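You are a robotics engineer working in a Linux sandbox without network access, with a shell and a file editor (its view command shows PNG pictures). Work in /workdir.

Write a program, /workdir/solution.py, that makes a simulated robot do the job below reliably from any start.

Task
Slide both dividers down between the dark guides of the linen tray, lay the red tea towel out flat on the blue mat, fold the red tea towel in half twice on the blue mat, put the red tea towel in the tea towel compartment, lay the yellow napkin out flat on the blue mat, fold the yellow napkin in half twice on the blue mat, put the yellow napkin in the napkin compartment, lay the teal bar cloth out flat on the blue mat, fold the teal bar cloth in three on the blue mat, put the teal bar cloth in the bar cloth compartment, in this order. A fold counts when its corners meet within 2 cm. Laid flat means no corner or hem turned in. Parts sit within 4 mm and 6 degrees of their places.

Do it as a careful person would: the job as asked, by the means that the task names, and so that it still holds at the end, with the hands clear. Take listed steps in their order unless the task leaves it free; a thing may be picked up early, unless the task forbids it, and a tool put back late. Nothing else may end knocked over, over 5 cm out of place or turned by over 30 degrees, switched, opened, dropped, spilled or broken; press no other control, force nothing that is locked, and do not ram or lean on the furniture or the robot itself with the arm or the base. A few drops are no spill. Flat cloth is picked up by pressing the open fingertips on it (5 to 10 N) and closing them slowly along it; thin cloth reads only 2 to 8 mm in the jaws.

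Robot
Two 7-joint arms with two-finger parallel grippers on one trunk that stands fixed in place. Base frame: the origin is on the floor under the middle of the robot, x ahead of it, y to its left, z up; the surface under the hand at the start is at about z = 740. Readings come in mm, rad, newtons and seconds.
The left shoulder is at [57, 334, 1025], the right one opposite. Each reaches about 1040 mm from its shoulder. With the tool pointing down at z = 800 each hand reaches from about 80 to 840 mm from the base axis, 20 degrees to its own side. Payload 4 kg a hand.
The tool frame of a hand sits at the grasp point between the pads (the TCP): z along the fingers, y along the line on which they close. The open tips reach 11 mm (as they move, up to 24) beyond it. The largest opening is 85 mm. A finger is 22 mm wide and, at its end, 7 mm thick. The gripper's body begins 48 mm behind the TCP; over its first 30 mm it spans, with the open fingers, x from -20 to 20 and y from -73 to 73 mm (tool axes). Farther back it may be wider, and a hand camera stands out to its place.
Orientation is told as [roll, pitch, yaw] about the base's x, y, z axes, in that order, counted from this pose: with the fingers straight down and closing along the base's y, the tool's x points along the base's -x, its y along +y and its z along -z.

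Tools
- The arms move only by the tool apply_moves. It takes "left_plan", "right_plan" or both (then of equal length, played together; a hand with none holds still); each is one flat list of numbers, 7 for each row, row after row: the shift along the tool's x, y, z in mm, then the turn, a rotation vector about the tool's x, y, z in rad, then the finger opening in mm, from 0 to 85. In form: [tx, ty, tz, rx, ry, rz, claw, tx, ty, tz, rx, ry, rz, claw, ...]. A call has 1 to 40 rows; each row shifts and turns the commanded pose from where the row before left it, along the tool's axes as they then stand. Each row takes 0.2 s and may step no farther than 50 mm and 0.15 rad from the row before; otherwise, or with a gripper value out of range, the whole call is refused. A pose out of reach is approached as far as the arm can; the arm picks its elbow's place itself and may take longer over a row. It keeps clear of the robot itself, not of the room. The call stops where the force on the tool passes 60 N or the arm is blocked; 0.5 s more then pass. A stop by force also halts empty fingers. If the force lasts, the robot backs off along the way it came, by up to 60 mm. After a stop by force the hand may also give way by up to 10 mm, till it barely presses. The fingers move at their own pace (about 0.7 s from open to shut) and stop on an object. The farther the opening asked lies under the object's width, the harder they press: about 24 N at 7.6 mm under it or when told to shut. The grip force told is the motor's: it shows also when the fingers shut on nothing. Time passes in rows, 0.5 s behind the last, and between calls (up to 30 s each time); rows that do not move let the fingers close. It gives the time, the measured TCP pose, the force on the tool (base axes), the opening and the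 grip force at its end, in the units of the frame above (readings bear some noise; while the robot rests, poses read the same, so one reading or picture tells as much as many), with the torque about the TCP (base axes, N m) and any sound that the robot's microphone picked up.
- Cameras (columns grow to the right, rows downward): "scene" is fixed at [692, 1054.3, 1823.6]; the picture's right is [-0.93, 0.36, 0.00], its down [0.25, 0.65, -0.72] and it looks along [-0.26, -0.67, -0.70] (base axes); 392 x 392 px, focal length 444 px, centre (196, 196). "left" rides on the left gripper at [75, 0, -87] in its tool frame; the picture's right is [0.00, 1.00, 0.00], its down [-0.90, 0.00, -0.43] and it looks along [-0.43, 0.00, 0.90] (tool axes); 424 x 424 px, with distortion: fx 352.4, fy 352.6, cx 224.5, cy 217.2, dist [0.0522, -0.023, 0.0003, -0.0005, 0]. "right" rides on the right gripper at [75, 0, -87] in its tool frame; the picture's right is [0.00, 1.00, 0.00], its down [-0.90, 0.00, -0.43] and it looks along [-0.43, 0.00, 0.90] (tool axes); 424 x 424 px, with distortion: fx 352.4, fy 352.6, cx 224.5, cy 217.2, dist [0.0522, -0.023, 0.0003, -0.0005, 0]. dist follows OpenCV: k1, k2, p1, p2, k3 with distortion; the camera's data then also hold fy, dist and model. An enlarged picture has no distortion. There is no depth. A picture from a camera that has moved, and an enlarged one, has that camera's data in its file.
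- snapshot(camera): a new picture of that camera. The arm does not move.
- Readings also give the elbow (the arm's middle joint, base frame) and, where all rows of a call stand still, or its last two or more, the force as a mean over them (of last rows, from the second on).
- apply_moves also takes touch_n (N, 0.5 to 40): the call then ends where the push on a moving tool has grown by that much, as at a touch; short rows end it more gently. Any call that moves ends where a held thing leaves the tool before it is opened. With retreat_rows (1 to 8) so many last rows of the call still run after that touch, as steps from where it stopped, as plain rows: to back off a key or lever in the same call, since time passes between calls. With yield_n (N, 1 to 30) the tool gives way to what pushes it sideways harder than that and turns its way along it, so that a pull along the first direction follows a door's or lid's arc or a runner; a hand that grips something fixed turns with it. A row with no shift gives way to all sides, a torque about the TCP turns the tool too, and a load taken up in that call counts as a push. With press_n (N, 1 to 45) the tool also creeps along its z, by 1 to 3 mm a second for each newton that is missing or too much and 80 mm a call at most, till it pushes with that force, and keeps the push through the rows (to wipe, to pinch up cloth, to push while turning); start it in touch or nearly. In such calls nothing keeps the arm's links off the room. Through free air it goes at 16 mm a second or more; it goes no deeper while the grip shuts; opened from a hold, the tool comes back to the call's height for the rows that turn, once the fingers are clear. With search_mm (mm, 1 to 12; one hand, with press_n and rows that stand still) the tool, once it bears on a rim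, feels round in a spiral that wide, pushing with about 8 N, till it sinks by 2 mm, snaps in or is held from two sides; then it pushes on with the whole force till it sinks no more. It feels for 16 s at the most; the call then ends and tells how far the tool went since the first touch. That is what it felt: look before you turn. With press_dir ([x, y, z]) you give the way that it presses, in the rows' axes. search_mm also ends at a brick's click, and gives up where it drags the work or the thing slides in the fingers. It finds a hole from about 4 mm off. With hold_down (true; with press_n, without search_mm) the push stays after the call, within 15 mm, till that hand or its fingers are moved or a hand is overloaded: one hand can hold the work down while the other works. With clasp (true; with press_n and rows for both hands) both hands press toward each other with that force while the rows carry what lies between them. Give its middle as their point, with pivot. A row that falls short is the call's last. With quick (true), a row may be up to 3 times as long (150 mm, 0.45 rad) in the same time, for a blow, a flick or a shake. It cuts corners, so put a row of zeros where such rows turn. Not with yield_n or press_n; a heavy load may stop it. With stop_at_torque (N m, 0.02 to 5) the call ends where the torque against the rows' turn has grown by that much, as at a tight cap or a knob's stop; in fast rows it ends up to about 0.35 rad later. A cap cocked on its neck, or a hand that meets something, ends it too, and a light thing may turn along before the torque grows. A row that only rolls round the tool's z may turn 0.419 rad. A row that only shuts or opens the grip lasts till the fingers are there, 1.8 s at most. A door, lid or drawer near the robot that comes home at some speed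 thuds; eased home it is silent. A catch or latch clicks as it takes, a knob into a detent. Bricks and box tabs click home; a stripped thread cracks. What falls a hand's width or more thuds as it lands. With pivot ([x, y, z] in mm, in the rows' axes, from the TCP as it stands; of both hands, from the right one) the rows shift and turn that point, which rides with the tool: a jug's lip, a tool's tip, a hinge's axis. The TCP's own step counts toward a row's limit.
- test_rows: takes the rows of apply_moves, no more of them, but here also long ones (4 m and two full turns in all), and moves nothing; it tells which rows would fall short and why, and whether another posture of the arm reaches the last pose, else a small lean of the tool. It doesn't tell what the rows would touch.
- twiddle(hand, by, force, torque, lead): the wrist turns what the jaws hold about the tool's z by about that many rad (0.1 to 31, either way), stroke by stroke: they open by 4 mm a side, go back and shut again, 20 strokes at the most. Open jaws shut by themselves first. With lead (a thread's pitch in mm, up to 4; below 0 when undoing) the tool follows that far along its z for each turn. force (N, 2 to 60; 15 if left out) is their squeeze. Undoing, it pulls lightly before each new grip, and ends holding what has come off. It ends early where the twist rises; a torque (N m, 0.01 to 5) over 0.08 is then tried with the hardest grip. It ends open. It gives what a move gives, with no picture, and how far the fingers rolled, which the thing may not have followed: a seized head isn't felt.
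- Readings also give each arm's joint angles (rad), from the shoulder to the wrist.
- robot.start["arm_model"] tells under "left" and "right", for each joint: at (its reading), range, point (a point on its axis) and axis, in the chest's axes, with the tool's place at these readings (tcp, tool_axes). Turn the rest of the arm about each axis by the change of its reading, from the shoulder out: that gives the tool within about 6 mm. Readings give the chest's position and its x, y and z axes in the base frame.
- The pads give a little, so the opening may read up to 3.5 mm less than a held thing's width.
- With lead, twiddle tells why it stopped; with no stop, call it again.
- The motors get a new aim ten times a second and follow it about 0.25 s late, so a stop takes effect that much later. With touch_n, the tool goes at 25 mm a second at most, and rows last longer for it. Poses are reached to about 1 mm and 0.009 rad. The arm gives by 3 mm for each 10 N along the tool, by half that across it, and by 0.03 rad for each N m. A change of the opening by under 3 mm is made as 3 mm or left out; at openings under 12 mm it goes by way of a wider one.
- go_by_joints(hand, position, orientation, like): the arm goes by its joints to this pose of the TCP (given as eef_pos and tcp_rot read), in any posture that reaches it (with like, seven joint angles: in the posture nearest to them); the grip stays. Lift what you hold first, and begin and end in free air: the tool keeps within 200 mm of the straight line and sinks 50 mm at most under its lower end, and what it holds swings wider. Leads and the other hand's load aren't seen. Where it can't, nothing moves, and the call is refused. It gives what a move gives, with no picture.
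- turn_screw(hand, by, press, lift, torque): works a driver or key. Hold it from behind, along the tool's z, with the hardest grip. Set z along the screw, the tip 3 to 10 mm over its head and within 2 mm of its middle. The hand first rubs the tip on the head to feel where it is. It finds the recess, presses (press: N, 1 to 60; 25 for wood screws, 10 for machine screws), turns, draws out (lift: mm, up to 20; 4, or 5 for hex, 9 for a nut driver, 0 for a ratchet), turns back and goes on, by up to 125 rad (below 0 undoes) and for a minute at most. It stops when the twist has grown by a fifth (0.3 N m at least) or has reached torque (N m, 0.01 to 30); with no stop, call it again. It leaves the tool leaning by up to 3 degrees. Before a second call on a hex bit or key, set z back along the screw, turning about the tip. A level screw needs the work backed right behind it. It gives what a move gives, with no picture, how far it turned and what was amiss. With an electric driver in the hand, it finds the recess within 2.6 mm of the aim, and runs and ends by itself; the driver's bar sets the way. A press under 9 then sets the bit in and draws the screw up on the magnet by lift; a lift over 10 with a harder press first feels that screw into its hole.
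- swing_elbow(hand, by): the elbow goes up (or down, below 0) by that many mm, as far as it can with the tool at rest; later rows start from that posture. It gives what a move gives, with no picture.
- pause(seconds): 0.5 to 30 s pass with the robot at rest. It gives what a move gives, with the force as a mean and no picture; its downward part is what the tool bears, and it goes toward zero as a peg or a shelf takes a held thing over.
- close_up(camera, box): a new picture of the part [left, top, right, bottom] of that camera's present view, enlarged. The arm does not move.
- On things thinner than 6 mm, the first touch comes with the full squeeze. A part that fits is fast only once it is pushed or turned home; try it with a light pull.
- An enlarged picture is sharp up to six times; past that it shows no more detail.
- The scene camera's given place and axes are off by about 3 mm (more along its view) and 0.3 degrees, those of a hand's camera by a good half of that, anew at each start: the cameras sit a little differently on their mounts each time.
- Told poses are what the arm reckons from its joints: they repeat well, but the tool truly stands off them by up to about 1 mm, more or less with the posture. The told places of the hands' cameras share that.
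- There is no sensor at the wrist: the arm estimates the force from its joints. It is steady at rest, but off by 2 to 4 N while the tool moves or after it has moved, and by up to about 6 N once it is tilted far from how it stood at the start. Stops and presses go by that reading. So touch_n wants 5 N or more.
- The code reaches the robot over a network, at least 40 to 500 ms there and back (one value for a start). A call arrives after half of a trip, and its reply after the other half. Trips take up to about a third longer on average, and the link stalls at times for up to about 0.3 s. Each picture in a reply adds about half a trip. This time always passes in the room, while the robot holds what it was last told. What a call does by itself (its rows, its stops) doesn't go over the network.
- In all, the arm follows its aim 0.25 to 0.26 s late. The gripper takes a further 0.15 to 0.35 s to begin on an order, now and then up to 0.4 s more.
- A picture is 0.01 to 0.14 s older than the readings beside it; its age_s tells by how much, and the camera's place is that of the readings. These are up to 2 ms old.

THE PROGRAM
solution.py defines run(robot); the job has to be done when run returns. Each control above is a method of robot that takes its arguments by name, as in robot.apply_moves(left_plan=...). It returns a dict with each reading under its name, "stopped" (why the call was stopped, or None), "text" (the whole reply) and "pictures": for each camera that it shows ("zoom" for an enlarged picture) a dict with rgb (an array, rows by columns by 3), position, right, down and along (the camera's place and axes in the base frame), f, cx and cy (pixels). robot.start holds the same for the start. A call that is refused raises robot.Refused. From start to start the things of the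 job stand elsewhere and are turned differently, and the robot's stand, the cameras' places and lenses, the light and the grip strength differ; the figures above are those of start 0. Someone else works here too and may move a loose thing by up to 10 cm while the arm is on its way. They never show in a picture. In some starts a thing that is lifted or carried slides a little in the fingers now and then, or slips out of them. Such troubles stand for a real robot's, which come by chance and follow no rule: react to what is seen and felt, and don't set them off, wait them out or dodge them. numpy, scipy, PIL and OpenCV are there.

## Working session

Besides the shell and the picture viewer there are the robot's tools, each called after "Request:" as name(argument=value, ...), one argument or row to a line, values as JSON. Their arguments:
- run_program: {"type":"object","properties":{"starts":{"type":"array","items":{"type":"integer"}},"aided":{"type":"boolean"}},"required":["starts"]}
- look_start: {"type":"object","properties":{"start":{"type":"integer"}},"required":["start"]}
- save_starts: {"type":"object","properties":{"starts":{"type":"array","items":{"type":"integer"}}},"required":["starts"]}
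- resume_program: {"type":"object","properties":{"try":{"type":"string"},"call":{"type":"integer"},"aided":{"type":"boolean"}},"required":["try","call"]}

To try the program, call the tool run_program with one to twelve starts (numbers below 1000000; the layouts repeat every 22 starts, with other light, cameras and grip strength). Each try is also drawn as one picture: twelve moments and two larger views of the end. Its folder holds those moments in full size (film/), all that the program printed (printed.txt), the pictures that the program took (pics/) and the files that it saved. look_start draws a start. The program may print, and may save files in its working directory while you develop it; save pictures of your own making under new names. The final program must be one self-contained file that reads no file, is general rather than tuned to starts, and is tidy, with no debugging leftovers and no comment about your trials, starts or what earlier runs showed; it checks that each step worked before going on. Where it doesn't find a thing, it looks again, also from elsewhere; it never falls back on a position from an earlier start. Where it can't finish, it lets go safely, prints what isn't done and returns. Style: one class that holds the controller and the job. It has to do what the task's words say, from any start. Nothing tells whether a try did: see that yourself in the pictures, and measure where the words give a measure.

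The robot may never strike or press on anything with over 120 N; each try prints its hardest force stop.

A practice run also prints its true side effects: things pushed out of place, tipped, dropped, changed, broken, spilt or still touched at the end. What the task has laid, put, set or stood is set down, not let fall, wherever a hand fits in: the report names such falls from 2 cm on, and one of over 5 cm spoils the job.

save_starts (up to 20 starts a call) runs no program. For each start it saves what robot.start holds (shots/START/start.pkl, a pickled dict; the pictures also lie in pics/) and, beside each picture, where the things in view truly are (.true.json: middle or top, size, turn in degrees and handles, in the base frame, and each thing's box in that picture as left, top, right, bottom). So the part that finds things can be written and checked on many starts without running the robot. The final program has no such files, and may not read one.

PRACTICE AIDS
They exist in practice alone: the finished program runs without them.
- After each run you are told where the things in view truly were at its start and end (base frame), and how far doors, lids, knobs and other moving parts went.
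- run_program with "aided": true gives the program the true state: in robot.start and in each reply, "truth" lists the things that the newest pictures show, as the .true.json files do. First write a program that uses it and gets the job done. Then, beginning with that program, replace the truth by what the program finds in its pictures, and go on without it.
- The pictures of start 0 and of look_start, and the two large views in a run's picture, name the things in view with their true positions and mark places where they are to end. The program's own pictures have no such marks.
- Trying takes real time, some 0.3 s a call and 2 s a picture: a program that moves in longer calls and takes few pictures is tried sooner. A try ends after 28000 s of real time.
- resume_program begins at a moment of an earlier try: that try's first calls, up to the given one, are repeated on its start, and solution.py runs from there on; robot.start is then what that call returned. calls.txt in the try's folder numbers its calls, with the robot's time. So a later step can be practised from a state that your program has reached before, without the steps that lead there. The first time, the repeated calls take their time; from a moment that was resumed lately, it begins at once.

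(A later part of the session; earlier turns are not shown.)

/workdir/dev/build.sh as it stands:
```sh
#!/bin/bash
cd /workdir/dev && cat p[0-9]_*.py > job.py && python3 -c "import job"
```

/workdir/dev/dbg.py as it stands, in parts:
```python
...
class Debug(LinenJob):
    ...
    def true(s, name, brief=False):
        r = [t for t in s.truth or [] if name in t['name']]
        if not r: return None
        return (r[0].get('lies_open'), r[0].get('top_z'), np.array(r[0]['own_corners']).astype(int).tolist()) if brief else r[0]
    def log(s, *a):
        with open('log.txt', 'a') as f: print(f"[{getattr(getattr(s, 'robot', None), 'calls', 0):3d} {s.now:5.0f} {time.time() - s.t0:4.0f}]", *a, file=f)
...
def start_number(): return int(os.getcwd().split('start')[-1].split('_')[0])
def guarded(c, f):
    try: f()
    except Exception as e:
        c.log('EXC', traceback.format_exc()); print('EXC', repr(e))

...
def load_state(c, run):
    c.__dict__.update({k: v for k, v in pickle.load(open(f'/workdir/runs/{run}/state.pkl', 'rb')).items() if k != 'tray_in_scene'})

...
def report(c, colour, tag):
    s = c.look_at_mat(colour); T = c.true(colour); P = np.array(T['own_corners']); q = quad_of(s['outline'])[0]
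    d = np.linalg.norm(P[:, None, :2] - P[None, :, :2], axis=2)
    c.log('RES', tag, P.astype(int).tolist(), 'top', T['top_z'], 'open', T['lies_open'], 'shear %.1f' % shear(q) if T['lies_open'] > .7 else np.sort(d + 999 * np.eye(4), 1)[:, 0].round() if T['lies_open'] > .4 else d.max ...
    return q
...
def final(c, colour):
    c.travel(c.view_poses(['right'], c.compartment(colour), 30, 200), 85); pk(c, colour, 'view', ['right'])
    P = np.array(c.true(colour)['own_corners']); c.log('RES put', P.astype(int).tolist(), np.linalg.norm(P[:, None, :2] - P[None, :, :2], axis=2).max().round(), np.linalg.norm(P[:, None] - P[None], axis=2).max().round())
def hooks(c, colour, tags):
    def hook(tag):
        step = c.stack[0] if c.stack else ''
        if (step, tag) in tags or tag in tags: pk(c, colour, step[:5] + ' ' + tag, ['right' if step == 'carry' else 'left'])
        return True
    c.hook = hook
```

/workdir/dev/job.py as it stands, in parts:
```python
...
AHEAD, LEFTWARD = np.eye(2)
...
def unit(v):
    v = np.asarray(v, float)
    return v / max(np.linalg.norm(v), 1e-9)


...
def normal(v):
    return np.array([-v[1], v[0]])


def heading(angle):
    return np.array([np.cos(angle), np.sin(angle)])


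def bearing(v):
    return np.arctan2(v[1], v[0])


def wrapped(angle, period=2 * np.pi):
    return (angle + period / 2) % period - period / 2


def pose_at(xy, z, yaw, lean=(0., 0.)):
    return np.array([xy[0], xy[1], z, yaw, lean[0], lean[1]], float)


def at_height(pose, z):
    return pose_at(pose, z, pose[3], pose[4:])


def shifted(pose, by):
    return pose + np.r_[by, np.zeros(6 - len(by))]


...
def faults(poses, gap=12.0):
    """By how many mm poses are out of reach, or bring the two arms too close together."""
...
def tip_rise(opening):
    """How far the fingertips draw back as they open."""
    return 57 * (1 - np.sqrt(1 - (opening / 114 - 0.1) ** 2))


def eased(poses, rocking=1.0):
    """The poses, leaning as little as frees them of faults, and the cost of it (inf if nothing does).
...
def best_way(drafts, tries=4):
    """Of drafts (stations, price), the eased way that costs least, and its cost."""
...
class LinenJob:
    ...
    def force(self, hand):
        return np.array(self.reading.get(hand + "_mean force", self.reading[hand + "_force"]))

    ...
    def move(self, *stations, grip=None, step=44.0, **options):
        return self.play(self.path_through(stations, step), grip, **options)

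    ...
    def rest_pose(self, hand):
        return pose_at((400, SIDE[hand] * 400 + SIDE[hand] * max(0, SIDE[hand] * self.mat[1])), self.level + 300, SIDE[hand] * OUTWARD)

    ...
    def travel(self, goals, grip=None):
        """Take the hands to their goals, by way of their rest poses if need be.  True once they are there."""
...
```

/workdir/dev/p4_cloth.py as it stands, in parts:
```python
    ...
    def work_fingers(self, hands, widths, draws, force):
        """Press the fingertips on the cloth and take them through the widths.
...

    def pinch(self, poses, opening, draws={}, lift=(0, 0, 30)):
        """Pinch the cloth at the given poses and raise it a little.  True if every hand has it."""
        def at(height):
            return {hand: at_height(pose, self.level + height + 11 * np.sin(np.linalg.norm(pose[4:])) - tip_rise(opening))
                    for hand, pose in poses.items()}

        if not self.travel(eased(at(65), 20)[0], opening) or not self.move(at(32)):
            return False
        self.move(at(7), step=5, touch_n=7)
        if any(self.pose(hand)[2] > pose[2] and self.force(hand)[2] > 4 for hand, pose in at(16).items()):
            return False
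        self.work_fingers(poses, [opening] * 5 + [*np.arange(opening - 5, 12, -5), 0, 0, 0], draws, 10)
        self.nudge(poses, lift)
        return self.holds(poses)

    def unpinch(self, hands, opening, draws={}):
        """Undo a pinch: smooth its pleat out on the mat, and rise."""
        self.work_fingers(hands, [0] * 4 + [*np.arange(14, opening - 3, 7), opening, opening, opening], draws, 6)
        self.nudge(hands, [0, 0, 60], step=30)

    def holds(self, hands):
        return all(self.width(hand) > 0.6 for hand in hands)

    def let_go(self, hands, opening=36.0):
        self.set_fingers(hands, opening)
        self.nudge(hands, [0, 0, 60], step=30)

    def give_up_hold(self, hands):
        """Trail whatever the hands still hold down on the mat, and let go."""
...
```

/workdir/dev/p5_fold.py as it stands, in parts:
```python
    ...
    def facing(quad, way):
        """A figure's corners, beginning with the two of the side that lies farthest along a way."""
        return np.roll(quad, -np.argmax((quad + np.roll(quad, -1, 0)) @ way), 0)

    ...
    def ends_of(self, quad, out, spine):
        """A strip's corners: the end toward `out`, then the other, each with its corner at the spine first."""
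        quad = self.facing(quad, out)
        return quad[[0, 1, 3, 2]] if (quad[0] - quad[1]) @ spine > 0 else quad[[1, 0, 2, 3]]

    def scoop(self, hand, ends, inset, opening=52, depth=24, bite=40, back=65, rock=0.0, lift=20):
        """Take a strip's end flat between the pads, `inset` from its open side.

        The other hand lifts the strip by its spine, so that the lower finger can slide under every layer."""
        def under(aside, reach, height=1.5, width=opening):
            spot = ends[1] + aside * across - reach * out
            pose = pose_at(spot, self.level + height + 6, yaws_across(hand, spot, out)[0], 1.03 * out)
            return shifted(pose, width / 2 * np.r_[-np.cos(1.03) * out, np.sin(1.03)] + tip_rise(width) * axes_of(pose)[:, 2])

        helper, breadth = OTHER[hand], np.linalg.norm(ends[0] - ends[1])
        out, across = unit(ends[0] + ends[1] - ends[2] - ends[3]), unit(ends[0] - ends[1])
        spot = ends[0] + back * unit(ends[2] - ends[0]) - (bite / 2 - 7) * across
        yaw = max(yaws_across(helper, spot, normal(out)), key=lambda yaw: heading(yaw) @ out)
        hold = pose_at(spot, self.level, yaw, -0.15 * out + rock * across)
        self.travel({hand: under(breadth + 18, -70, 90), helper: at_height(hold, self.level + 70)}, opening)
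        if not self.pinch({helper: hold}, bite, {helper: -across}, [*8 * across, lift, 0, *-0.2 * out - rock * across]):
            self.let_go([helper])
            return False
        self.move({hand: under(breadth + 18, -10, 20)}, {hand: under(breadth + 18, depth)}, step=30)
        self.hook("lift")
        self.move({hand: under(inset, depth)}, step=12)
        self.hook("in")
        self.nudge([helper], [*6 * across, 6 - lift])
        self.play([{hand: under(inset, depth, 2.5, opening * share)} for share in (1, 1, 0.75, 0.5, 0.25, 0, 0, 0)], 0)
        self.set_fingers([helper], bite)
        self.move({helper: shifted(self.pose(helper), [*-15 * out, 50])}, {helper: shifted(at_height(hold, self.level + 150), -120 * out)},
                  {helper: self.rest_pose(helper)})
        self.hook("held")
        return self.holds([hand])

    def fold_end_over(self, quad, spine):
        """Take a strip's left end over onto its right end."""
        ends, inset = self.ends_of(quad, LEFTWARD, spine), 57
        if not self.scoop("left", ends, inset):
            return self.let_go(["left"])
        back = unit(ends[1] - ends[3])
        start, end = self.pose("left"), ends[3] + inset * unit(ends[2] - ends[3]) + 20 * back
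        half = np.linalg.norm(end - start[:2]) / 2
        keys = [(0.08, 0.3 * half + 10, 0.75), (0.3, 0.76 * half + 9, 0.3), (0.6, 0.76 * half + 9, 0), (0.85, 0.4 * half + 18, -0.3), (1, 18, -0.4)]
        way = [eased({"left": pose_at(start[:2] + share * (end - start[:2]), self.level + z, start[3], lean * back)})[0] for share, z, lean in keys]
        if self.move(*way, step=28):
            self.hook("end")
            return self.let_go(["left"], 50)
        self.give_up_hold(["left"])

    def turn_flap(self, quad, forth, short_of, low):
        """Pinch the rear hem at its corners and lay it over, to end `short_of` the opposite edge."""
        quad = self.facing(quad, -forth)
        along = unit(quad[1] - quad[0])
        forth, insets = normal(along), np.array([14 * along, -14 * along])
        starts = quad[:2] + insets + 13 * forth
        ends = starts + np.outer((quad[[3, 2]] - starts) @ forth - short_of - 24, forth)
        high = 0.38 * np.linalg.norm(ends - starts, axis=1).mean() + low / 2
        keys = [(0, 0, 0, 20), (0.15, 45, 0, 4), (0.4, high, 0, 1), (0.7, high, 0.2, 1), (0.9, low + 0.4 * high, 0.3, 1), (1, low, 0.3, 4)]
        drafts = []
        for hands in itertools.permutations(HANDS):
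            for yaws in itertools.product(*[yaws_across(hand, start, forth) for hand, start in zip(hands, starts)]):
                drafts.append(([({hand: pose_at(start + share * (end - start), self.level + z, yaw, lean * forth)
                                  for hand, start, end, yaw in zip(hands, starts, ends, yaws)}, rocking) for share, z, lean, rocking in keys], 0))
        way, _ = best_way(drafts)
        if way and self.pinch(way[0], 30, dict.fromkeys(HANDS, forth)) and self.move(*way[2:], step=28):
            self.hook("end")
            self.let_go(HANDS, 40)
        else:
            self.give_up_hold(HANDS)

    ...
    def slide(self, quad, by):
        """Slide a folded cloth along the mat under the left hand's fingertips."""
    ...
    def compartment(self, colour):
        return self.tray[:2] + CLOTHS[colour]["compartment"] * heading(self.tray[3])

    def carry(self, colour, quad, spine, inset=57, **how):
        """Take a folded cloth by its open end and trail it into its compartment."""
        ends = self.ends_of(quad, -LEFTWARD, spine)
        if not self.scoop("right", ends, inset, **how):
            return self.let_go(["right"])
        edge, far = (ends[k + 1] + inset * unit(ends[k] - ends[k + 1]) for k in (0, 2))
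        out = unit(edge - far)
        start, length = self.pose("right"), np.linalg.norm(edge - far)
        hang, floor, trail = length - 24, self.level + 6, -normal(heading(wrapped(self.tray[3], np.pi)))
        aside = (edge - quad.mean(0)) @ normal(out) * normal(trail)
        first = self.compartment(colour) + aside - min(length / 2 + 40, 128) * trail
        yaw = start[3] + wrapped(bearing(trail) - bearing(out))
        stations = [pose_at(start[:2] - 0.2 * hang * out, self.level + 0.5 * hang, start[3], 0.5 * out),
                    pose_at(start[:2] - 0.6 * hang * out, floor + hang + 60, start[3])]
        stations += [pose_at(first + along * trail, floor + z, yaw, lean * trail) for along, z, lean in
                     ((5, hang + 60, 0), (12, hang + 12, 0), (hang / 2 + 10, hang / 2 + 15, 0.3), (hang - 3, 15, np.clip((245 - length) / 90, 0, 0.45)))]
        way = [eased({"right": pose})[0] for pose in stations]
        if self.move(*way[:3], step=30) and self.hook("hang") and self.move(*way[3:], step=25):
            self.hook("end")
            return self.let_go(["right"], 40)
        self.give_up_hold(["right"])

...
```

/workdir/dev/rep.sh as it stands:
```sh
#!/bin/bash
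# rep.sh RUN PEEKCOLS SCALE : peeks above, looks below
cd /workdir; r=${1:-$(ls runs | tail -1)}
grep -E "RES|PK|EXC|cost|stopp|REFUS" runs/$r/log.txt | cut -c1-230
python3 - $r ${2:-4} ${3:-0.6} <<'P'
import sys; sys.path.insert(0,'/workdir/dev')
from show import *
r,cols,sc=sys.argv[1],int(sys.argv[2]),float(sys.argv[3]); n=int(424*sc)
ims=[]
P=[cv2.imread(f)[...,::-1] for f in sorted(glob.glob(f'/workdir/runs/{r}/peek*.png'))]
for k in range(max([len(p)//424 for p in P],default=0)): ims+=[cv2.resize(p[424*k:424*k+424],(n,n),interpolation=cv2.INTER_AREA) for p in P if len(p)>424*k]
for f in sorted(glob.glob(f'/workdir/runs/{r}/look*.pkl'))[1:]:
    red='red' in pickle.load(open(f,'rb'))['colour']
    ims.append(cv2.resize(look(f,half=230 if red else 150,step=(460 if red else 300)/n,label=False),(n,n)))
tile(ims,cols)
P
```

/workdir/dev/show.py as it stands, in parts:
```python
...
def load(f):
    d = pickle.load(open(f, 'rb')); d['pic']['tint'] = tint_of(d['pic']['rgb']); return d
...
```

View /workdir/dev/v.png

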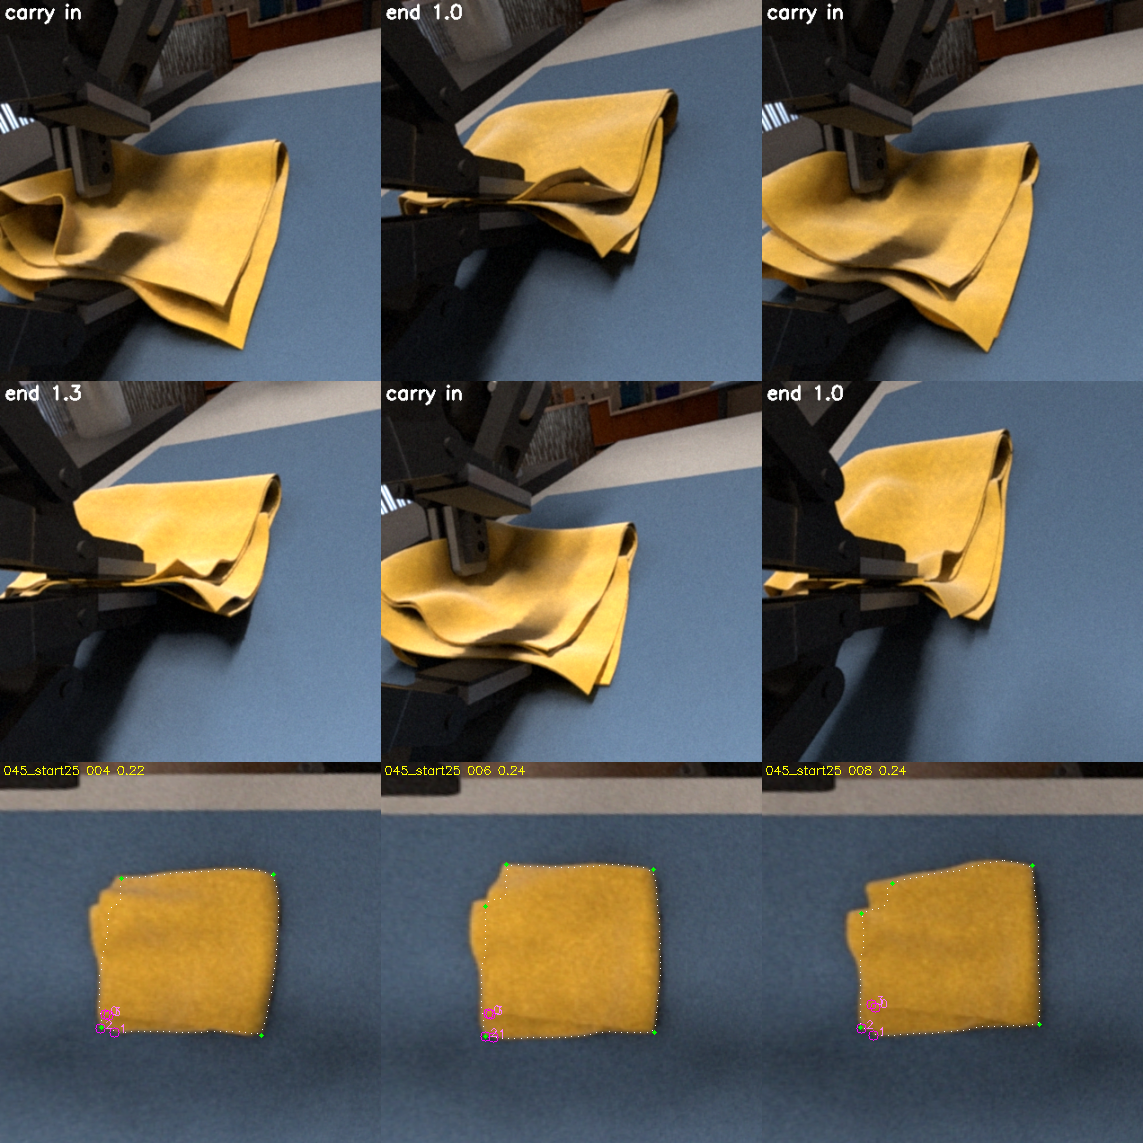

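```bash
cd /workdir
python3 - <<'P'
import json,glob,collections
c=collections.Counter()
for d in sorted(glob.glob('/workdir/shots/*')):
    if int(d.split('/')[-1])>21: continue
    for f in glob.glob(d+'/pics/*scene*.true.json')+glob.glob(d+'/*scene*.true.json'):
        T=json.load(open(f)); T=T if isinstance(T,list) else T.get('things',T)
        for t in T:
            if t['name']=='blue mat': c[tuple((t.get('top') or t.get('centre'))[:2])]+=1
print(sorted(c.items()))
P
sed -n '/RES flat/,/RES 2/p' runs/043_start29/log.txt | cut -c1-250; sed -n '/RES flat/,/RES 1/p' runs/043_start31/log.txt | cut -c1-330
```

```text
[((440.0, -90.0), 8), ((440.0, -40.0), 1), ((440.0, 10.0), 8), ((440.0, 210.0), 1), ((490.0, -140.0), 1), ((490.0, -40.0), 2)]
[ 61   142  240] RES flat (1.0, 750.0, [[341, 117, 745], [339, -123, 745], [581, -122, 745], [581, 127, 745]]) shear -0.8 [[361.83 107.33], [ 362.19 -107.67]]
[ 61   142  240] > turn_flap [[ 339.41  122.7 ]
 [ 335.46 -122.37]
 [ 584.31 -122.43]
 [ 583.01  126.81]] [-1. -0.] 82 14
[ 61   142  240] > pinch {right: [ 571.24 -108.5   742.     -4.71   -0.      0.  ], left: [570.08 112.74 742.     4.72   0.     0.  ]} 30 {left: [-1.   -0.01], right: [-1.   -0.01]}
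[ 62   144  242]     . apply 7  l[570 113 830] w30.1 F[ 0.9 -0.3  0.2] j[ 0.3  0.8 -0.2  1.4  0.2  1.  -2.1] r[ 573 -108  830] w30.4 F[ 2.2 -0.9 -1.4] j[ 0.2  0.8 -0.3  1.4  0.3  1.  -2.2]
[ 63   146  242]     . apply 1  l[570 112 798] w30.1 F[-0.6 -0.5 -0.3] j[ 0.3  0.8 -0.2  1.4  0.2  0.9 -2.1] r[ 571 -110  798] w30.4 F[ 2.  -0.4 -0.5] j[ 0.2  0.9 -0.3  1.4  0.3  0.9 -2.2]
[ 64   148  244]     . apply 6 {'touch_n': 7} l[571 112 772] w30.1 F[ 0.4 -0.3 -1.1] j[ 0.3  0.9 -0.2  1.4  0.2  0.8 -2.1] r[ 572 -109  772] w30.4 F[2.7 0.2 0.1] j[ 0.2  0.9 -0.3  1.4  0.3  0.9 -2.2]
[ 65   150  251]     . apply 11 {'press_n': 10} l[558 111 770] w3.2 F[ 1.5 -1.9  9.4] j[ 0.3  0.9 -0.2  1.5  0.2  0.8 -2.1] r[ 559 -107  769] w3.2 F[5.2 1.3 9.3] j[ 0.3  0.9 -0.3  1.5  0.3  0.8 -2.2]
[ 66   151  254]     . apply 1  l[555 112 792] w3.2 F[-1.1 -2.5  0. ] j[ 0.3  0.8 -0.2  1.5  0.2  0.8 -2.1] r[ 556 -107  791] w3.2 F[ 2.2  2.5 -1.3] j[ 0.3  0.8 -0.3  1.5  0.3  0.9 -2.2]
[ 66   151  254] < pinch True
[ 67   154  260]     . apply 7  l[439 111 782] w3.2 F[-0.5 -3.2  1.6] j[ 0.8  0.6  0.2  2.1  0.4  0.2 -2.6] r[ 435 -109  782] w2.9 F[ 2.8  3.  -0.6] j[ 0.8  0.6  0.2  2.2  0.4  0.2 -2.6]
[ 68   154  261] PK turn_ end (0.62, 769.0, [[346, 124, 745], [340, -119, 745], [442, -121, 753], [448, 121, 756]]) 3.2 2.9
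[ 69   155  265]     . apply 1  l[438 113 781] w40.3 F[-0.8 -0.8 -0.4] j[ 0.8  0.6  0.2  2.2  0.4  0.1 -2.6] r[ 436 -110  781] w39.6 F[ 3.2  0.7 -1.3] j[ 0.8  0.6  0.2  2.2  0.4  0.2 -2.6]
[ 70   156  268]     . apply 2  l[438 113 840] w40.3 F[-1.6 -0.7 -0.3] j[ 0.7  0.5  0.1  2.1  0.4  0.3 -2.5] r[ 435 -110  842] w39.6 F[ 3.2  0.6 -0.2] j[ 0.7  0.5  0.1  2.1  0.4  0.4 -2.6]
[ 70   156  268] > look_at_mat teal
[ 71   159  270]     . apply 7  l[ 490   89 1096] w84.8 F[-1.2 -0.5 -1.7] j[ 0.5  0.4 -0.1  1.1  0.   1.6 -2.1] r[ 491 -169 1096] w85.1 F[ 2.3 -0.3 -1.6] j[ 0.3  0.4 -0.1  1.3  0.   1.5 -1.9]
[ 73   159  272]   T (0.63, 761.0, [[345, 126, 745], [340, -116, 745], [402, -106, 758], [410, 130, 759]])
[ 73   159  272]   Q [[336, -115], [492, -115], [496, 136], [342, 128]] sides [244. 155. 252. 154.] misfit 4.0 blunt [2.8 5.2 4.5 3.6] [np.float64(8.5), np.float64(17.0), np.float64(12.5), np.float64(9.5)]
[ 73   159  272] RES 1 [[345, 126, 745], [340, -116, 745], [402, -106, 758], [410, 130, 759]] top 761.0 open 0.63 [65. 63. 63. 65.]
[ 73   159  272] > turn_flap [[ 336.43 -115.38]
 [ 491.81 -115.38]
 [ 496.1   136.32]
 [ 342.47  128.41]] [1. 0.] 0 24
[ 73   159  272] > pinch {left: [355.12 114.1  742.     1.55   0.     0.  ], right: [ 349.77 -101.7   742.     -1.6     0.     -0.  ]} 30 {left: [ 1.   -0.02], right: [ 1.   -0.02]}
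[ 74   166  277]     . apply 29  l[354 112 831] w30.1 F[-1.5  0.1 -0.4] j[ 0.2  0.6 -0.6  2.1  0.5  0.7  0.5] r[ 349 -100  832] w30.1 F[ 1.6 -0.5 -1.7] j[ 0.3  0.5 -0.5  2.   0.4  0.7  0.4]
[ 75   167  277]     . apply 1  l[354 115 797] w30.1 F[ 0.1  0.2 -0.8] j[ 0.3  0.6 -0.5  2.1  0.5  0.6  0.4] r[ 350 -102  798] w30.1 F[ 1.8  0.6 -1.3] j[ 0.3  0.6 -0.5  2.1  0.5  0.6  0.4]
[ 76   169  279]     . apply 5 {'touch_n': 7} l[356 114 773] w30.1 F[ 0.6 -0.9 -0.5] j[ 0.3  0.7 -0.4  2.1  0.6  0.5  0.4] r[ 350 -103  773] w30.1 F[ 0.3 -0.1 -1.4] j[ 0.4  0.7 -0.4  2.1  0.6  0.5  0.3]
[ 77   172  287]     . apply 11 {'press_n': 10} l[371 112 769] w4.3 F[-3.2 -0.4 10.8] j[ 0.3  0.7 -0.4  2.1  0.6  0.5  0.4] r[ 366 -102  769] w0.0 F[ 0.2 -1.6 12.6] j[ 0.3  0.7 -0.4  2.1  0.6  0.5  0.4]
[ 78   173  290]     . apply 1  l[372 114 793] w4.3 F[-0.7  0.7 -0.5] j[ 0.2  0.6 -0.5  2.1  0.6  0.6  0.4] r[ 365 -102  793] w0.0 F[ 0.6  1.1 -1.7] j[ 0.3  0.6 -0.5  2.1  0.5  0.6  0.4] stopped in row 1 (right hand): the held thing left the tool; th
[ 78   173  290] < pinch False
[ 78   173  290] > give_up_hold [left, right]
[ 79   175  293]     . apply 1  r[ 365 -103  794] w36.0 F[ 0.4  1.  -2. ] j[ 0.3  0.6 -0.5  2.1  0.5  0.6  0.4]
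[ 80   176  295]     . apply 2  r[ 364 -103  854] w36.0 F[ 2.1  0.6 -2.8] j[ 0.2  0.5 -0.6  2.   0.4  0.7  0.5]
[ 81   177  298]     . apply 1  l[371 114 781] w4.3 F[-0.3 -0.7  0.9] j[ 0.3  0.7 -0.5  2.1  0.6  0.5  0.4]
[ 82   178  300]     . apply 1  l[371 114 781] w36.4 F[-0.3 -0.7  0.6] j[ 0.3  0.7 -0.5  2.1  0.6  0.5  0.4]
[ 83   179  301]     . apply 2  l[372 114 842] w36.4 F[-0.1 -0.7 -0.8] j[ 0.2  0.5 -0.6  2.   0.5  0.7  0.5]
[ 83   179  301] > look_at_mat teal
[ 84   185  305]     . apply 25  l[ 491   89 1096] w84.8 F[-1.2 -0.7 -1.1] j[ 0.6  0.4  0.1  1.1 -0.   1.6 -2. ] r[ 490 -170 1096] w85.1 F[ 1.8  1.2 -1.7] j[ 0.4  0.3  0.1  1.3 -0.   1.5 -1.9]
[ 86   185  307]   T (0.64, 761.0, [[342, 129, 745], [339, -112, 745], [402, -106, 758], [409, 130, 759]])
[ 86   185  307]   Q [[337, -113], [492, -116], [495, 136], [339, 130]] sides [243. 156. 252. 155.] misfit 4.0 blunt [2.7 6.  2.8 2.9] [np.float64(7.5), np.float64(18.0), np.float64(12.5), np.float64(9.0)]
[ 86   185  307] RES 2 [[342, 129, 745], [339, -112, 745], [402, -106, 758], [409, 130, 759]] top 761.0 open 0.64 [67. 63. 63. 67.]
[119   324  580] RES flat (0.98, 752.0, [[301, -131, 743], [295, 143, 743], [562, 144, 743], [549, -125, 750]]) shear -0.1 [[312.16 116.93], [ 312.3  -117.07]]
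[119   324  580] RES side [-114.35   -4.91] trail [-1. -0.]
[119   324  580] > lift_in_half [[ 289.14  140.59]
 [ 293.3  -132.27]
 [ 560.68 -132.27]
 [ 563.18  143.31]] [-1. -0.]
[119   324  580] > pinch {left: [426.2  128.95 742.     4.72   0.     0.  ], right: [ 426.95 -119.27  742.     -1.57    0.      0.  ]} 56
[120   330  585]     . apply 25  l[423 129 826] w56.5 F[2.2 0.  1. ] j[ 0.1  0.6 -0.6  1.9  0.5  0.7 -2.5] r[ 427 -119  827] w56.2 F[ 0.  -0.4  0.5] j[-0.   0.8 -0.9  1.9  0.7  0.9  0.4]
[121   331  586]     . apply 1  l[428 129 794] w56.5 F[2.  0.7 0.1] j[ 0.2  0.7 -0.5  1.9  0.5  0.7 -2.5] r[ 427 -119  794] w56.2 F[-1.6 -0.1 -0.1] j[ 0.   0.8 -0.8  1.9  0.8  0.8  0.3]
[122   333  587]     . apply 5 {'touch_n': 7} l[426 128 770] w56.5 F[0.8 0.2 2.8] j[ 0.2  0.7 -0.4  1.9  0.6  0.6 -2.6] r[ 428 -119  768] w56.2 F[-1.5  0.4 -0.4] j[ 0.   0.8 -0.7  1.9  0.8  0.7  0.3]
[123   343  618]     . apply 16 {'press_n': 10} l[426 128 767] w2.2 F[ 0.5 -1.3 10.1] j[ 0.2  0.7 -0.4  1.9  0.6  0.6 -2.6] r[ 428 -117  768] w6.8 F[-2.6  0.2 10.9] j[ 0.   0.8 -0.7  1.9  0.9  0.7  0.3]
[124   345  622]     . apply 1  l[426 129 794] w2.2 F[ 1.5 -1.1  0.7] j[ 0.2  0.7 -0.5  1.9  0.5  0.6 -2.5] r[ 428 -119  792] w0.0 F[-1.2  0.7 -1.2] j[ 0.   0.8 -0.8  1.9  0.8  0.8  0.3] stopped in row 1 (right hand): the held thing left the tool; the commanded pose is now the measured one
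[124   345  622] < pinch False
[124   345  622] > give_up_hold [left, right]
[125   346  626]     . apply 1  r[ 428 -119  792] w36.0 F[-1.2  0.7 -1.4] j[ 0.   0.8 -0.8  1.9  0.8  0.8  0.3]
[126   347  629]     . apply 2  r[ 428 -119  852] w36.0 F[-1.5  0.7  0.2] j[-0.1  0.7 -0.9  1.8  0.7  0.9  0.4]
[127   348  633]     . apply 1  l[426 130 782] w2.2 F[ 0.2 -0.9  1.9] j[ 0.2  0.7 -0.4  1.9  0.5  0.6 -2.6]
[128   350  637]     . apply 1  l[426 130 782] w36.0 F[ 0.1 -1.2  2. ] j[ 0.2  0.7 -0.4  1.9  0.5  0.6 -2.6]
[129   351  641]     . apply 2  l[426 129 842] w36.0 F[0.9 2.7 0.6] j[ 0.1  0.6 -0.5  1.9  0.4  0.8 -2.5]
[129   351  641] > look_at_mat yellow
[130   357  645]     . apply 25  l[ 441  138 1097] w85.3 F[1.7 0.  0.7] j[ 0.   0.3 -0.6  1.4  0.2  1.5 -2.2] r[ 440 -121 1097] w85.0 F[-0.5  1.4 -1.2] j[ 0.3  0.3 -0.3  1.3  0.1  1.5 -2.2]
[132   357  647]   T (0.78, 762.0, [[319, -122, 743], [327, 151, 743], [529, 151, 743], [528, -118, 750]])
[132   357  647]   Q [[321, 146], [313, -126], [540, -126], [530, 148]] sides [209. 273. 227. 275.] misfit 11.0 blunt [ 5.8  8.4 13.5  1.2] [np.float64(11.5), np.float64(7.5), np.float64(2.5), None]
[132   357  647] RES 1 [[319, -122, 743], [327, 151, 743], [529, 151, 743], [528, -118, 750]] top 762.0 open 0.78 shear -0.0
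```

```bash
cd /workdir; python3 - <<'P'
s=open('/workdir/dev/p4_cloth.py').read()
a=s.index('    def pinch('); b=s.index('    def unpinch')
s=s[:a]+'''    def pinch(self, poses, opening, draws={}, lift=(0, 0, 30)):
        """Pinch the cloth at the given poses and raise it a little.  True if every hand has it.

        A hand that comes up empty tries again, with a wider bite, where its fingers met."""
        def at(height):
            return {hand: at_height(pose, self.level + height + 11 * np.sin(np.linalg.norm(pose[4:])) - tip_rise(opening))
                    for hand, pose in poses.items()}

        hands = list(poses)
        if not self.travel(eased(at(65), 20)[0], opening):
            return False
        for _ in range(3):
            if not self.move(at(32)):
                break
            self.move(at(7), step=5, touch_n=7)
            if any(self.pose(hand)[2] > pose[2] and self.force(hand)[2] > 4 for hand, pose in at(16).items()):
                break
            self.work_fingers(poses, [opening] * 5 + [*np.arange(opening - 5, 12, -5), 0, 0, 0], draws, 10)
            shut = {hand: at_height(pose, max(pose[2], self.level + 5)) for hand, pose in self.poses(hands).items()}
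            self.move({hand: shifted(pose, lift) for hand, pose in shut.items()})
            if self.holds(hands):
                return True
            poses, opening, draws = {hand: shut[hand] for hand in hands if not self.holds([hand])}, opening + 8, {}
            self.grip.update(dict.fromkeys(poses, opening))
            self.move({**shut, **at(32)})
        return False

'''+s[b:]
open('/workdir/dev/p4_cloth.py','w').write(s)
s=open('/workdir/dev/p5_fold.py').read()
a=s.index('    def carry('); b=s.index('    def hook')
s=s[:a]+'''    def carry(self, colour, quad, spine, inset=46, **how):
        """Take a folded cloth by its open end and trail it into its compartment.

        The hand leans as it did in taking it: so the leaves land as they lay."""
        ends = self.ends_of(quad, -LEFTWARD, spine)
        if not self.scoop("right", ends, inset, **how):
            return self.let_go(["right"])
        edge, far = (ends[k + 1] + inset * unit(ends[k] - ends[k + 1]) for k in (0, 2))
        start, out, length = self.pose("right"), unit(edge - far), np.linalg.norm(edge - far)
        hang, floor, drafts = length - 24, self.level + 6, []
        last_lean = np.interp(270 - hang, [40, 60, 80, 100, 125, 150], [0, 0.3, 0.5, 0.63, 0.88, 1])
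        for turn in (0, np.pi, -np.pi):
            trail = -normal(heading(wrapped(self.tray[3], np.pi) + turn))
            first = self.compartment(colour) + (edge - quad.mean(0)) @ normal(out) * normal(trail) - 130 * trail
            yaw = start[3] + turn + wrapped(bearing(trail) - bearing(out) - turn)
            stations = [pose_at(start[:2] - 0.2 * hang * out, self.level + 0.5 * hang, start[3], out),
                        pose_at(start[:2] - 0.6 * hang * out, floor + hang + 60, start[3], 0.7 * out)]
            stations += [pose_at(first + along * trail, floor + z, yaw, lean * trail) for along, z, lean in
                         ((25, hang + 60, 0.7), (32, hang + 10, 1.03), (hang / 2 + 20, hang / 2 + 15, 1.03),
                          (hang - 20, 50, min(last_lean + 0.3, 1.03)), (hang, 15, last_lean))]
            drafts.append(([({"right": pose}, 0.6) for pose in stations], 0.1 * abs(turn)))
        way, cost = best_way(drafts)
        self.log("cost", cost, [np.round(w["right"], 2) for w in way or []])
        if way and self.move(*way[:3], step=30) and self.hook("hang") and self.move(*way[3:], step=25):
            self.hook("end")
            return self.let_go(["right"], 40)
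        self.give_up_hold(["right"])

'''+s[b:]
s=s.replace("ends, inset = self.ends_of(quad, LEFTWARD, spine), 57","ends, inset = self.ends_of(quad, LEFTWARD, spine), 52")
s=s.replace("- short_of - 24, forth)","- short_of - 42, forth)")
open('/workdir/dev/p5_fold.py','w').write(s)
P
dev/build.sh
cat > solution.py <<'E'
import sys; sys.path.insert(0, '/workdir/dev')
from dbg import *
def run(robot):
    n = start_number(); c = Debug(robot); load_state(c, f'043_start{n}')
    colour, spine = {25: ('yellow', -X), 28: ('red', X), 23: ('yellow', -X), 22: ('red', X)}[n]
    hooks(c, colour, {'in', 'end', ('carry', 'held'), ('carry', 'lift'), ('carry', 'hang')})
    def go():
        q = report(c, colour, '1')
        c.fold_end_over(q, spine); q = report(c, colour, '2')
        gap = 175 - (c.facing(q, -Y)[:2, 1].mean() - (c.mat[1] - 272))
        if gap > 10: c.slide(q, gap * Y); q = report(c, colour, 'slid')
        c.carry(colour, q, spine, opening=56, bite=46, rock=0.2); final(c, colour)
    guarded(c, go)
E
```

```text
(no output)
```

Request:
resume_program(
  try="043_start28",
  call=86,
  aided=true,
)

```text
start 28: the program ran to its end; ended at 294 s after 55 calls; force stops 0; side effects: none; picture: runs/046_start28/film.png
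truly, at the start (base frame, mm): bamboo divider middle [695.0, 100.0, 766.0], turned -96.0 degrees; bamboo divider middle [745.0, 95.0, 766.0], turned -96.0 degrees; red tea towel middle [673.0, 631.0, 757.0], its own corners [[758.0, 675.0, 741.0], [796.0, 627.0, 741.0], [730.0, 548.0, 741.0], [534.0, 645.0, 741.0]], 26% lying open; tea towel compartment top [676.0, -210.0, 748.0], turned -90.0 degrees; yellow napkin middle [354.0, 641.0, 756.0], its own corners [[327.0, 733.0, 741.0], [307.0, 609.0, 742.0], [457.0, 544.0, 741.0], [392.0, 754.0, 743.0]], 37% lying open; napkin compartment top [495.0, -210.0, 748.0], turned -90.0 degrees; teal bar cloth middle [753.0, 364.0, 764.0], its own corners [[821.0, 357.0, 744.0], [735.0, 313.0, 745.0], [816.0, 349.0, 772.0], [729.0, 476.0, 743.0]], 26% lying open; bamboo linen tray middle [525.0, -210.0, 764.0], turned -90.0 degrees
truly, at the end (base frame, mm): bamboo divider middle [695.0, 100.0, 766.0], turned -96.0 degrees; bamboo divider middle [745.0, 95.0, 766.0], turned -96.0 degrees; red tea towel middle [679.0, -308.0, 757.0], its own corners [[605.0, -493.0, 741.0], [635.0, -483.0, 741.0], [632.0, -107.0, 750.0], [617.0, -117.0, 758.0]], 46% lying open; blue mat top [440.0, 210.0, 742.0], turned -90.0 degrees; tea towel compartment top [676.0, -210.0, 748.0], turned -90.0 degrees; yellow napkin middle [354.0, 641.0, 756.0], its own corners [[327.0, 733.0, 741.0], [307.0, 609.0, 742.0], [457.0, 544.0, 741.0], [392.0, 754.0, 743.0]], 37% lying open; napkin compartment top [495.0, -210.0, 748.0], turned -90.0 degrees; teal bar cloth middle [753.0, 364.0, 764.0], its own corners [[821.0, 357.0, 744.0], [735.0, 313.0, 745.0], [816.0, 349.0, 772.0], [729.0, 476.0, 743.0]], 26% lying open; bar cloth compartment top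 [344.0, -210.0, 748.0], turned -90.0 degrees; bamboo linen tray middle [525.0, -210.0, 764.0], turned -90.0 degrees; divider rest middle [720.0, 98.0, 750.0], turned -96.0 degrees
```

```bash
cd /workdir; dev/rep.sh "" 5 0.75
```

```text
[  3   196    4] RES 1 [[299, 27, 747], [302, 32, 748], [302, 446, 745], [290, 440, 752]] top 761.0 open 0.5 [ 6.  6. 13. 13.]
[ 20   230   31] RES 2 [[299, 27, 747], [302, 32, 748], [302, 446, 745], [290, 440, 752]] top 761.0 open 0.5 [ 6.  6. 13. 13.]
[ 32   245   47] RES slid [[292, 84, 748], [295, 89, 748], [303, 504, 743], [290, 497, 749]] top 762.0 open 0.5 [ 6.  6. 15. 15.]
[ 40   261   71] PK carry lift (0.47, 791.0, [[287, 80, 748], [286, 85, 748], [316, 497, 743], [302, 492, 749]]) 2.0 56.3
[ 42   264   78] PK carry in (0.46, 796.0, [[292, 85, 746], [290, 91, 750], [316, 497, 743], [302, 492, 749]]) 2.0 56.3
[ 47   274  104] PK carry held (0.47, 768.0, [[292, 79, 756], [293, 89, 754], [316, 497, 743], [302, 491, 749]]) 45.5 3.2
[ 47   274  104] cost 0.0043957393934639915 [array([335.31, 188.89, 938.46,  -3.15,   0.  ,  -1.  ]), array([ 335.31,  346.06, 1200.93,   -3.15,    0.  ,   -0.7 ]), array([ 655.62, -105.4 , 1200.93,   -3.15,   -0.05,   -0.77]), ar
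[ 49   282  125] PK carry hang (0.06, 1222.0, [[613, -133, 1214], [618, -131, 1203], [605, -109, 804], [591, -97, 824]]) 45.5 3.2
[ 51   288  143] PK carry end (0.44, 793.0, [[612, -474, 792], [637, -493, 762], [632, -107, 750], [617, -117, 758]]) 45.5 3.2
[ 55   294  151] PK view (0.46, 793.0, [[605, -493, 741], [635, -483, 741], [632, -107, 750], [617, -117, 758]]) 45.5 85.1
[ 55   294  151] RES put [[605, -493, 741], [635, -483, 741], [632, -107, 750], [617, -117, 758]] 387.0 387.0
```

View /workdir/dev/v.png

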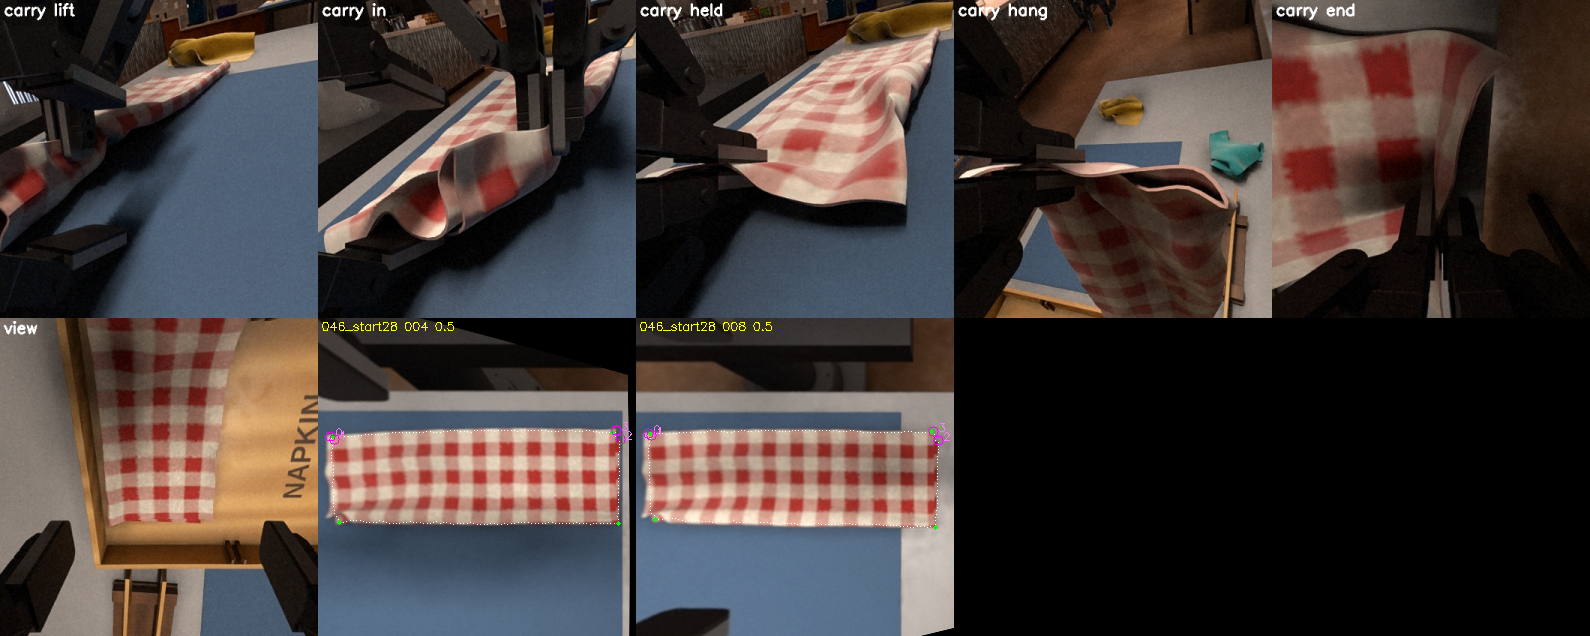

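```bash
cd /workdir; sed -n '/> scoop left/,/RES 2/p' runs/046_start28/log.txt | cut -c1-420 | head -30; python3 - <<'P'
import sys; sys.path.insert(0,'/workdir/dev')
from job import *
for lean in (0,.15,.3,.45,.6):
    print(lean,[faults({'right':pose_at((x,y),742,-np.pi,(0,-lean))}).round() for x,y in ((425,380),(425,330))], [faults({'right':pose_at((425,380),742,-np.pi/2*k,(0,-lean))}).round() for k in (1,3)])
P
```

```text
[  3   196    4] > scoop left [[424.4  443.13]
 [288.54 444.14]
 [422.44  32.78]
 [294.97  27.75]] 52
[  4   200    7]     . apply 15  l[442 505 888] w52.4 F[1.  1.3 3.2] j[-1.2  1.1 -0.7  1.4 -0.1  1.5  0.5] r[415 331 895] w52.4 F[ 0.  -1.9  0.4] j[ 1.   1.3 -0.3  0.   0.2  1.7 -2.6] right hand out of reach, approached as far as the arm can: row 13 (row 13: joint 4 at its end (1 is at the shoulder); short by 28.0 mm and 0.0 rad)
[  5   201    8]     . apply 2  l[441 511 880] w52.4 F[2.4 2.  2.8] j[-1.2  1.1 -0.7  1.3 -0.1  1.5  0.6] r[414 338 884] w52.4 F[-0.6 -1.4  0.8] j[ 1.1  1.3 -0.3  0.   0.2  1.7 -2.6] right hand out of reach, approached as far as the arm can: row 1 (row 1: joint 4 at its end (1 is at the shoulder); short by 25.0 mm and 0.0 rad)
[  6   203    9]     . apply 1  l[442 511 899] w52.4 F[1.8 2.  2.5] j[-1.2  1.1 -0.7  1.3 -0.2  1.5  0.6] r[413 335 904] w52.4 F[-0.3  0.6  0.5] j[ 1.1  1.3 -0.2  0.   0.1  1.7 -2.6]
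[  7   204   10]     . apply 3  l[441 631 900] w52.4 F[1.8 1.2 2.6] j[-1.2  1.2 -0.7  0.8 -0.1  1.9  0.6]
[  8   206   11]     . apply 3  r[413 217 906] w52.4 F[-0.6  0.5  0.2] j[ 0.8  0.9 -0.3  1.   0.1  1.1 -2.6]
[  9   209   14]     . apply 15  l[ 400  611 1066] w52.4 F[ 0.4  0.  -0.6] j[-0.9  0.3 -0.2  1.4  0.1  1.4 -0.9] r[ 398 -400 1069] w52.4 F[-2.3  0.4  0.4] j[-0.2  0.1  0.   1.7 -0.   1.4 -1.4]
[ 10   215   18]     . apply 20  l[441 517 871] w52.4 F[0.5 1.9 3.2] j[-1.2  1.2 -0.7  1.3 -0.1  1.5  0.7] r[409 345 864] w52.4 F[-1.1  0.3  1.3] j[ 1.1  1.4 -0.2  0.1  0.1  1.6 -2.6] right hand out of reach, approached as far as the arm can: row 19 (row 19: joint 4 at its end (1 is at the shoulder); short by 30.0 mm and 0.0 rad)
[ 11   217   20]     . apply 1  l[442 517 871] w52.4 F[0.8 2.3 3.3] j[-1.2  1.2 -0.7  1.3 -0.1  1.6  0.7] r[409 350 857] w52.4 F[-2.  -0.3  0.1] j[ 1.1  1.3 -0.2  0.1  0.1  1.6 -2.6] right hand out of reach, approached as far as the arm can: row 1 (row 1: joint 4 at its end (1 is at the shoulder); short by 32.0 mm and 0.0 rad)
[ 11   217   20] > pinch {right: [411.09 378.23 742.    -4.71   0.    -0.15]} 40 {right: [-1.    0.01]} [8.00, -0.06, 20, 0, 0.00, -0.20]
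[ 12   218   21]     . apply 4  l[442 517 871] w52.4 F[0.9 2.3 3.3] j[-1.2  1.2 -0.7  1.3 -0.1  1.6  0.7] r[411 372 833] w40.3 F[ 1.9 -0.4  1.9] j[ 1.   1.2 -0.2  0.5  0.   1.2 -2.6]
[ 13   220   22]     . apply 2  r[409 371 806] w40.3 F[-0.3 -0.3  1.3] j[ 1.1  1.4 -0.1  0.   0.   1.5 -2.6] right hand out of reach, approached as far as the arm can: row 2 (row 2: joint 4 at its end (1 is at the shoulder); short by 11.0 mm and 0.052 rad)
[ 13   220   22] < pinch False
[ 14   221   23]     . apply 1  r[410 371 806] w36.4 F[-0.2 -0.2  1.4] j[ 1.1  1.4 -0.1  0.   0.   1.5 -2.6]
[ 15   222   24]     . apply 2  r[409 370 836] w36.4 F[ 0.5 -1.4 -0.2] j[ 1.1  1.4 -0.1  0.  -0.   1.5 -2.6] right hand out of reach, approached as far as the arm can: row 2 (row 2: joint 4 at its end (1 is at the shoulder); short by 30.0 mm and 0.0 rad)
[ 15   222   24] < scoop False
[ 16   224   25]     . apply 1  l[442 517 871] w36.4 F[0.9 2.2 3.4] j[-1.2  1.2 -0.7  1.3 -0.1  1.6  0.7]
[ 17   225   26]     . apply 2  l[442 517 931] w36.4 F[1.4 2.9 3.3] j[-1.2  1.1 -0.8  1.3 -0.2  1.6  0.6]
[ 17   225   26] > look_at_mat red
[ 18   230   29]     . apply 15  l[ 440  340 1097] w84.8 F[1.5 0.1 0. ] j[-0.3  0.2 -0.3  1.5  0.1  1.5 -1.6] r[ 440   80 1097] w85.1 F[-0.7  1.1  0.5] j[ 1.1  0.7  0.6  0.8 -0.4  1.7 -2.2]
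[ 20   230   31]   T (0.5, 761.0, [[299, 27, 747], [302, 32, 748], [302, 446, 745], [290, 440, 752]])
[ 20   230   31]   Q [[289, 444], [294, 28], [423, 33], [424, 443]] sides [135. 416. 128. 411.] misfit 5.4 blunt [5.9 5.2 6.7 1.8] [np.float64(5.0), np.float64(-1.5), np.float64(19.0), np.float64(11.5)]
[ 20   230   31] RES 2 [[299, 27, 747], [302, 32, 748], [302, 446, 745], [290, 440, 752]] top 761.0 open 0.5 [ 6.  6. 13. 13.]
0 [array([ 0., 89.,  0.]), array([ 0., 45.,  0.])] [array([ 0., 89.,  0.]), array([ 0., 89.,  0.])]
0.15 [array([ 0., 45.,  0.]), array([0., 2., 0.])] [array([ 0., 45.,  0.]), array([ 0., 45.,  0.])]
0.3 [array([0., 2., 0.]), array([0., 0., 0.])] [array([0., 2., 0.]), array([0., 2., 0.])]
0.45 [array([0., 0., 0.]), array([0., 0., 0.])] [array([0., 0., 0.]), array([0., 0., 0.])]
0.6 [array([0., 0., 0.]), array([0., 0., 0.])] [array([0., 0., 0.]), array([0., 0., 0.])]
```

```bash
cd /workdir; python3 - <<'P'
s=open('/workdir/dev/p5_fold.py').read()
s=s.replace('''        hold = pose_at(spot, self.level, yaw, -0.15 * out + rock * across)
        self.travel({hand: under(breadth + 18, -70, 90), helper: at_height(hold, self.level + 70)}, opening)
        if not self.pinch({helper: hold}, bite, {helper: -across}, [*8 * across, lift, 0, *-0.2 * out - rock * across]):''','''        hold = eased({helper: pose_at(spot, self.level + 20, yaw, -0.15 * out + rock * across)}, 20)[0][helper]
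        self.travel({hand: under(breadth + 18, -70, 90), **eased({helper: at_height(hold, self.level + 70)})[0]}, opening)
        if not self.pinch({helper: hold}, bite, {helper: -across}, [*8 * across, lift, 0, *-0.2 * out - rock * across]):''')
s=s.replace('''        self.move({helper: shifted(self.pose(helper), [*-15 * out, 50])}, {helper: shifted(at_height(hold, self.level + 150), -120 * out)},
                  {helper: self.rest_pose(helper)})''','''        self.move(*[{helper: shifted(self.pose(helper), [*-away * out, up])} for away, up in ((20, 50), (120, 140))], {helper: self.rest_pose(helper)})''')
open('/workdir/dev/p5_fold.py','w').write(s)
P
dev/build.sh
```

```text
(no output)
```

Request:
resume_program(
  try="043_start28",
  call=86,
  aided=true,
)

```text
start 28: the program ran to its end; ended at 300 s after 55 calls; force stops 0; side effects: none; picture: runs/047_start28/film.png
truly, at the start (base frame, mm): bamboo divider middle [695.0, 100.0, 766.0], turned -96.0 degrees; bamboo divider middle [745.0, 95.0, 766.0], turned -96.0 degrees; red tea towel middle [673.0, 631.0, 757.0], its own corners [[758.0, 675.0, 741.0], [796.0, 627.0, 741.0], [730.0, 548.0, 741.0], [534.0, 645.0, 741.0]], 26% lying open; tea towel compartment top [676.0, -210.0, 748.0], turned -90.0 degrees; yellow napkin middle [354.0, 641.0, 756.0], its own corners [[327.0, 733.0, 741.0], [307.0, 609.0, 742.0], [457.0, 544.0, 741.0], [392.0, 754.0, 743.0]], 37% lying open; napkin compartment top [495.0, -210.0, 748.0], turned -90.0 degrees; teal bar cloth middle [753.0, 364.0, 764.0], its own corners [[821.0, 357.0, 744.0], [735.0, 313.0, 745.0], [816.0, 349.0, 772.0], [729.0, 476.0, 743.0]], 26% lying open; bamboo linen tray middle [525.0, -210.0, 764.0], turned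 -90.0 degrees
truly, at the end (base frame, mm): bamboo divider middle [695.0, 100.0, 766.0], turned -96.0 degrees; bamboo divider middle [745.0, 95.0, 766.0], turned -96.0 degrees; red tea towel middle [671.0, -200.0, 753.0], its own corners [[618.0, -309.0, 749.0], [615.0, -300.0, 750.0], [606.0, -298.0, 754.0], [622.0, -288.0, 753.0]], 26% lying open; blue mat top [440.0, 210.0, 742.0], turned -90.0 degrees; tea towel compartment top [676.0, -210.0, 748.0], turned -90.0 degrees; yellow napkin middle [354.0, 641.0, 756.0], its own corners [[327.0, 733.0, 741.0], [307.0, 609.0, 742.0], [457.0, 544.0, 741.0], [392.0, 754.0, 743.0]], 37% lying open; napkin compartment top [495.0, -210.0, 748.0], turned -90.0 degrees; teal bar cloth middle [753.0, 364.0, 764.0], its own corners [[821.0, 357.0, 744.0], [735.0, 313.0, 745.0], [816.0, 349.0, 772.0], [729.0, 476.0, 743.0]], 26% lying open; bar cloth compartment top [344.0, -210.0, 748.0], turned -90.0 degrees; bamboo linen tray middle [525.0, -210.0, 764.0], turned -90.0 degrees; divider rest middle [720.0, 98.0, 750.0], turned -96.0 degrees
```

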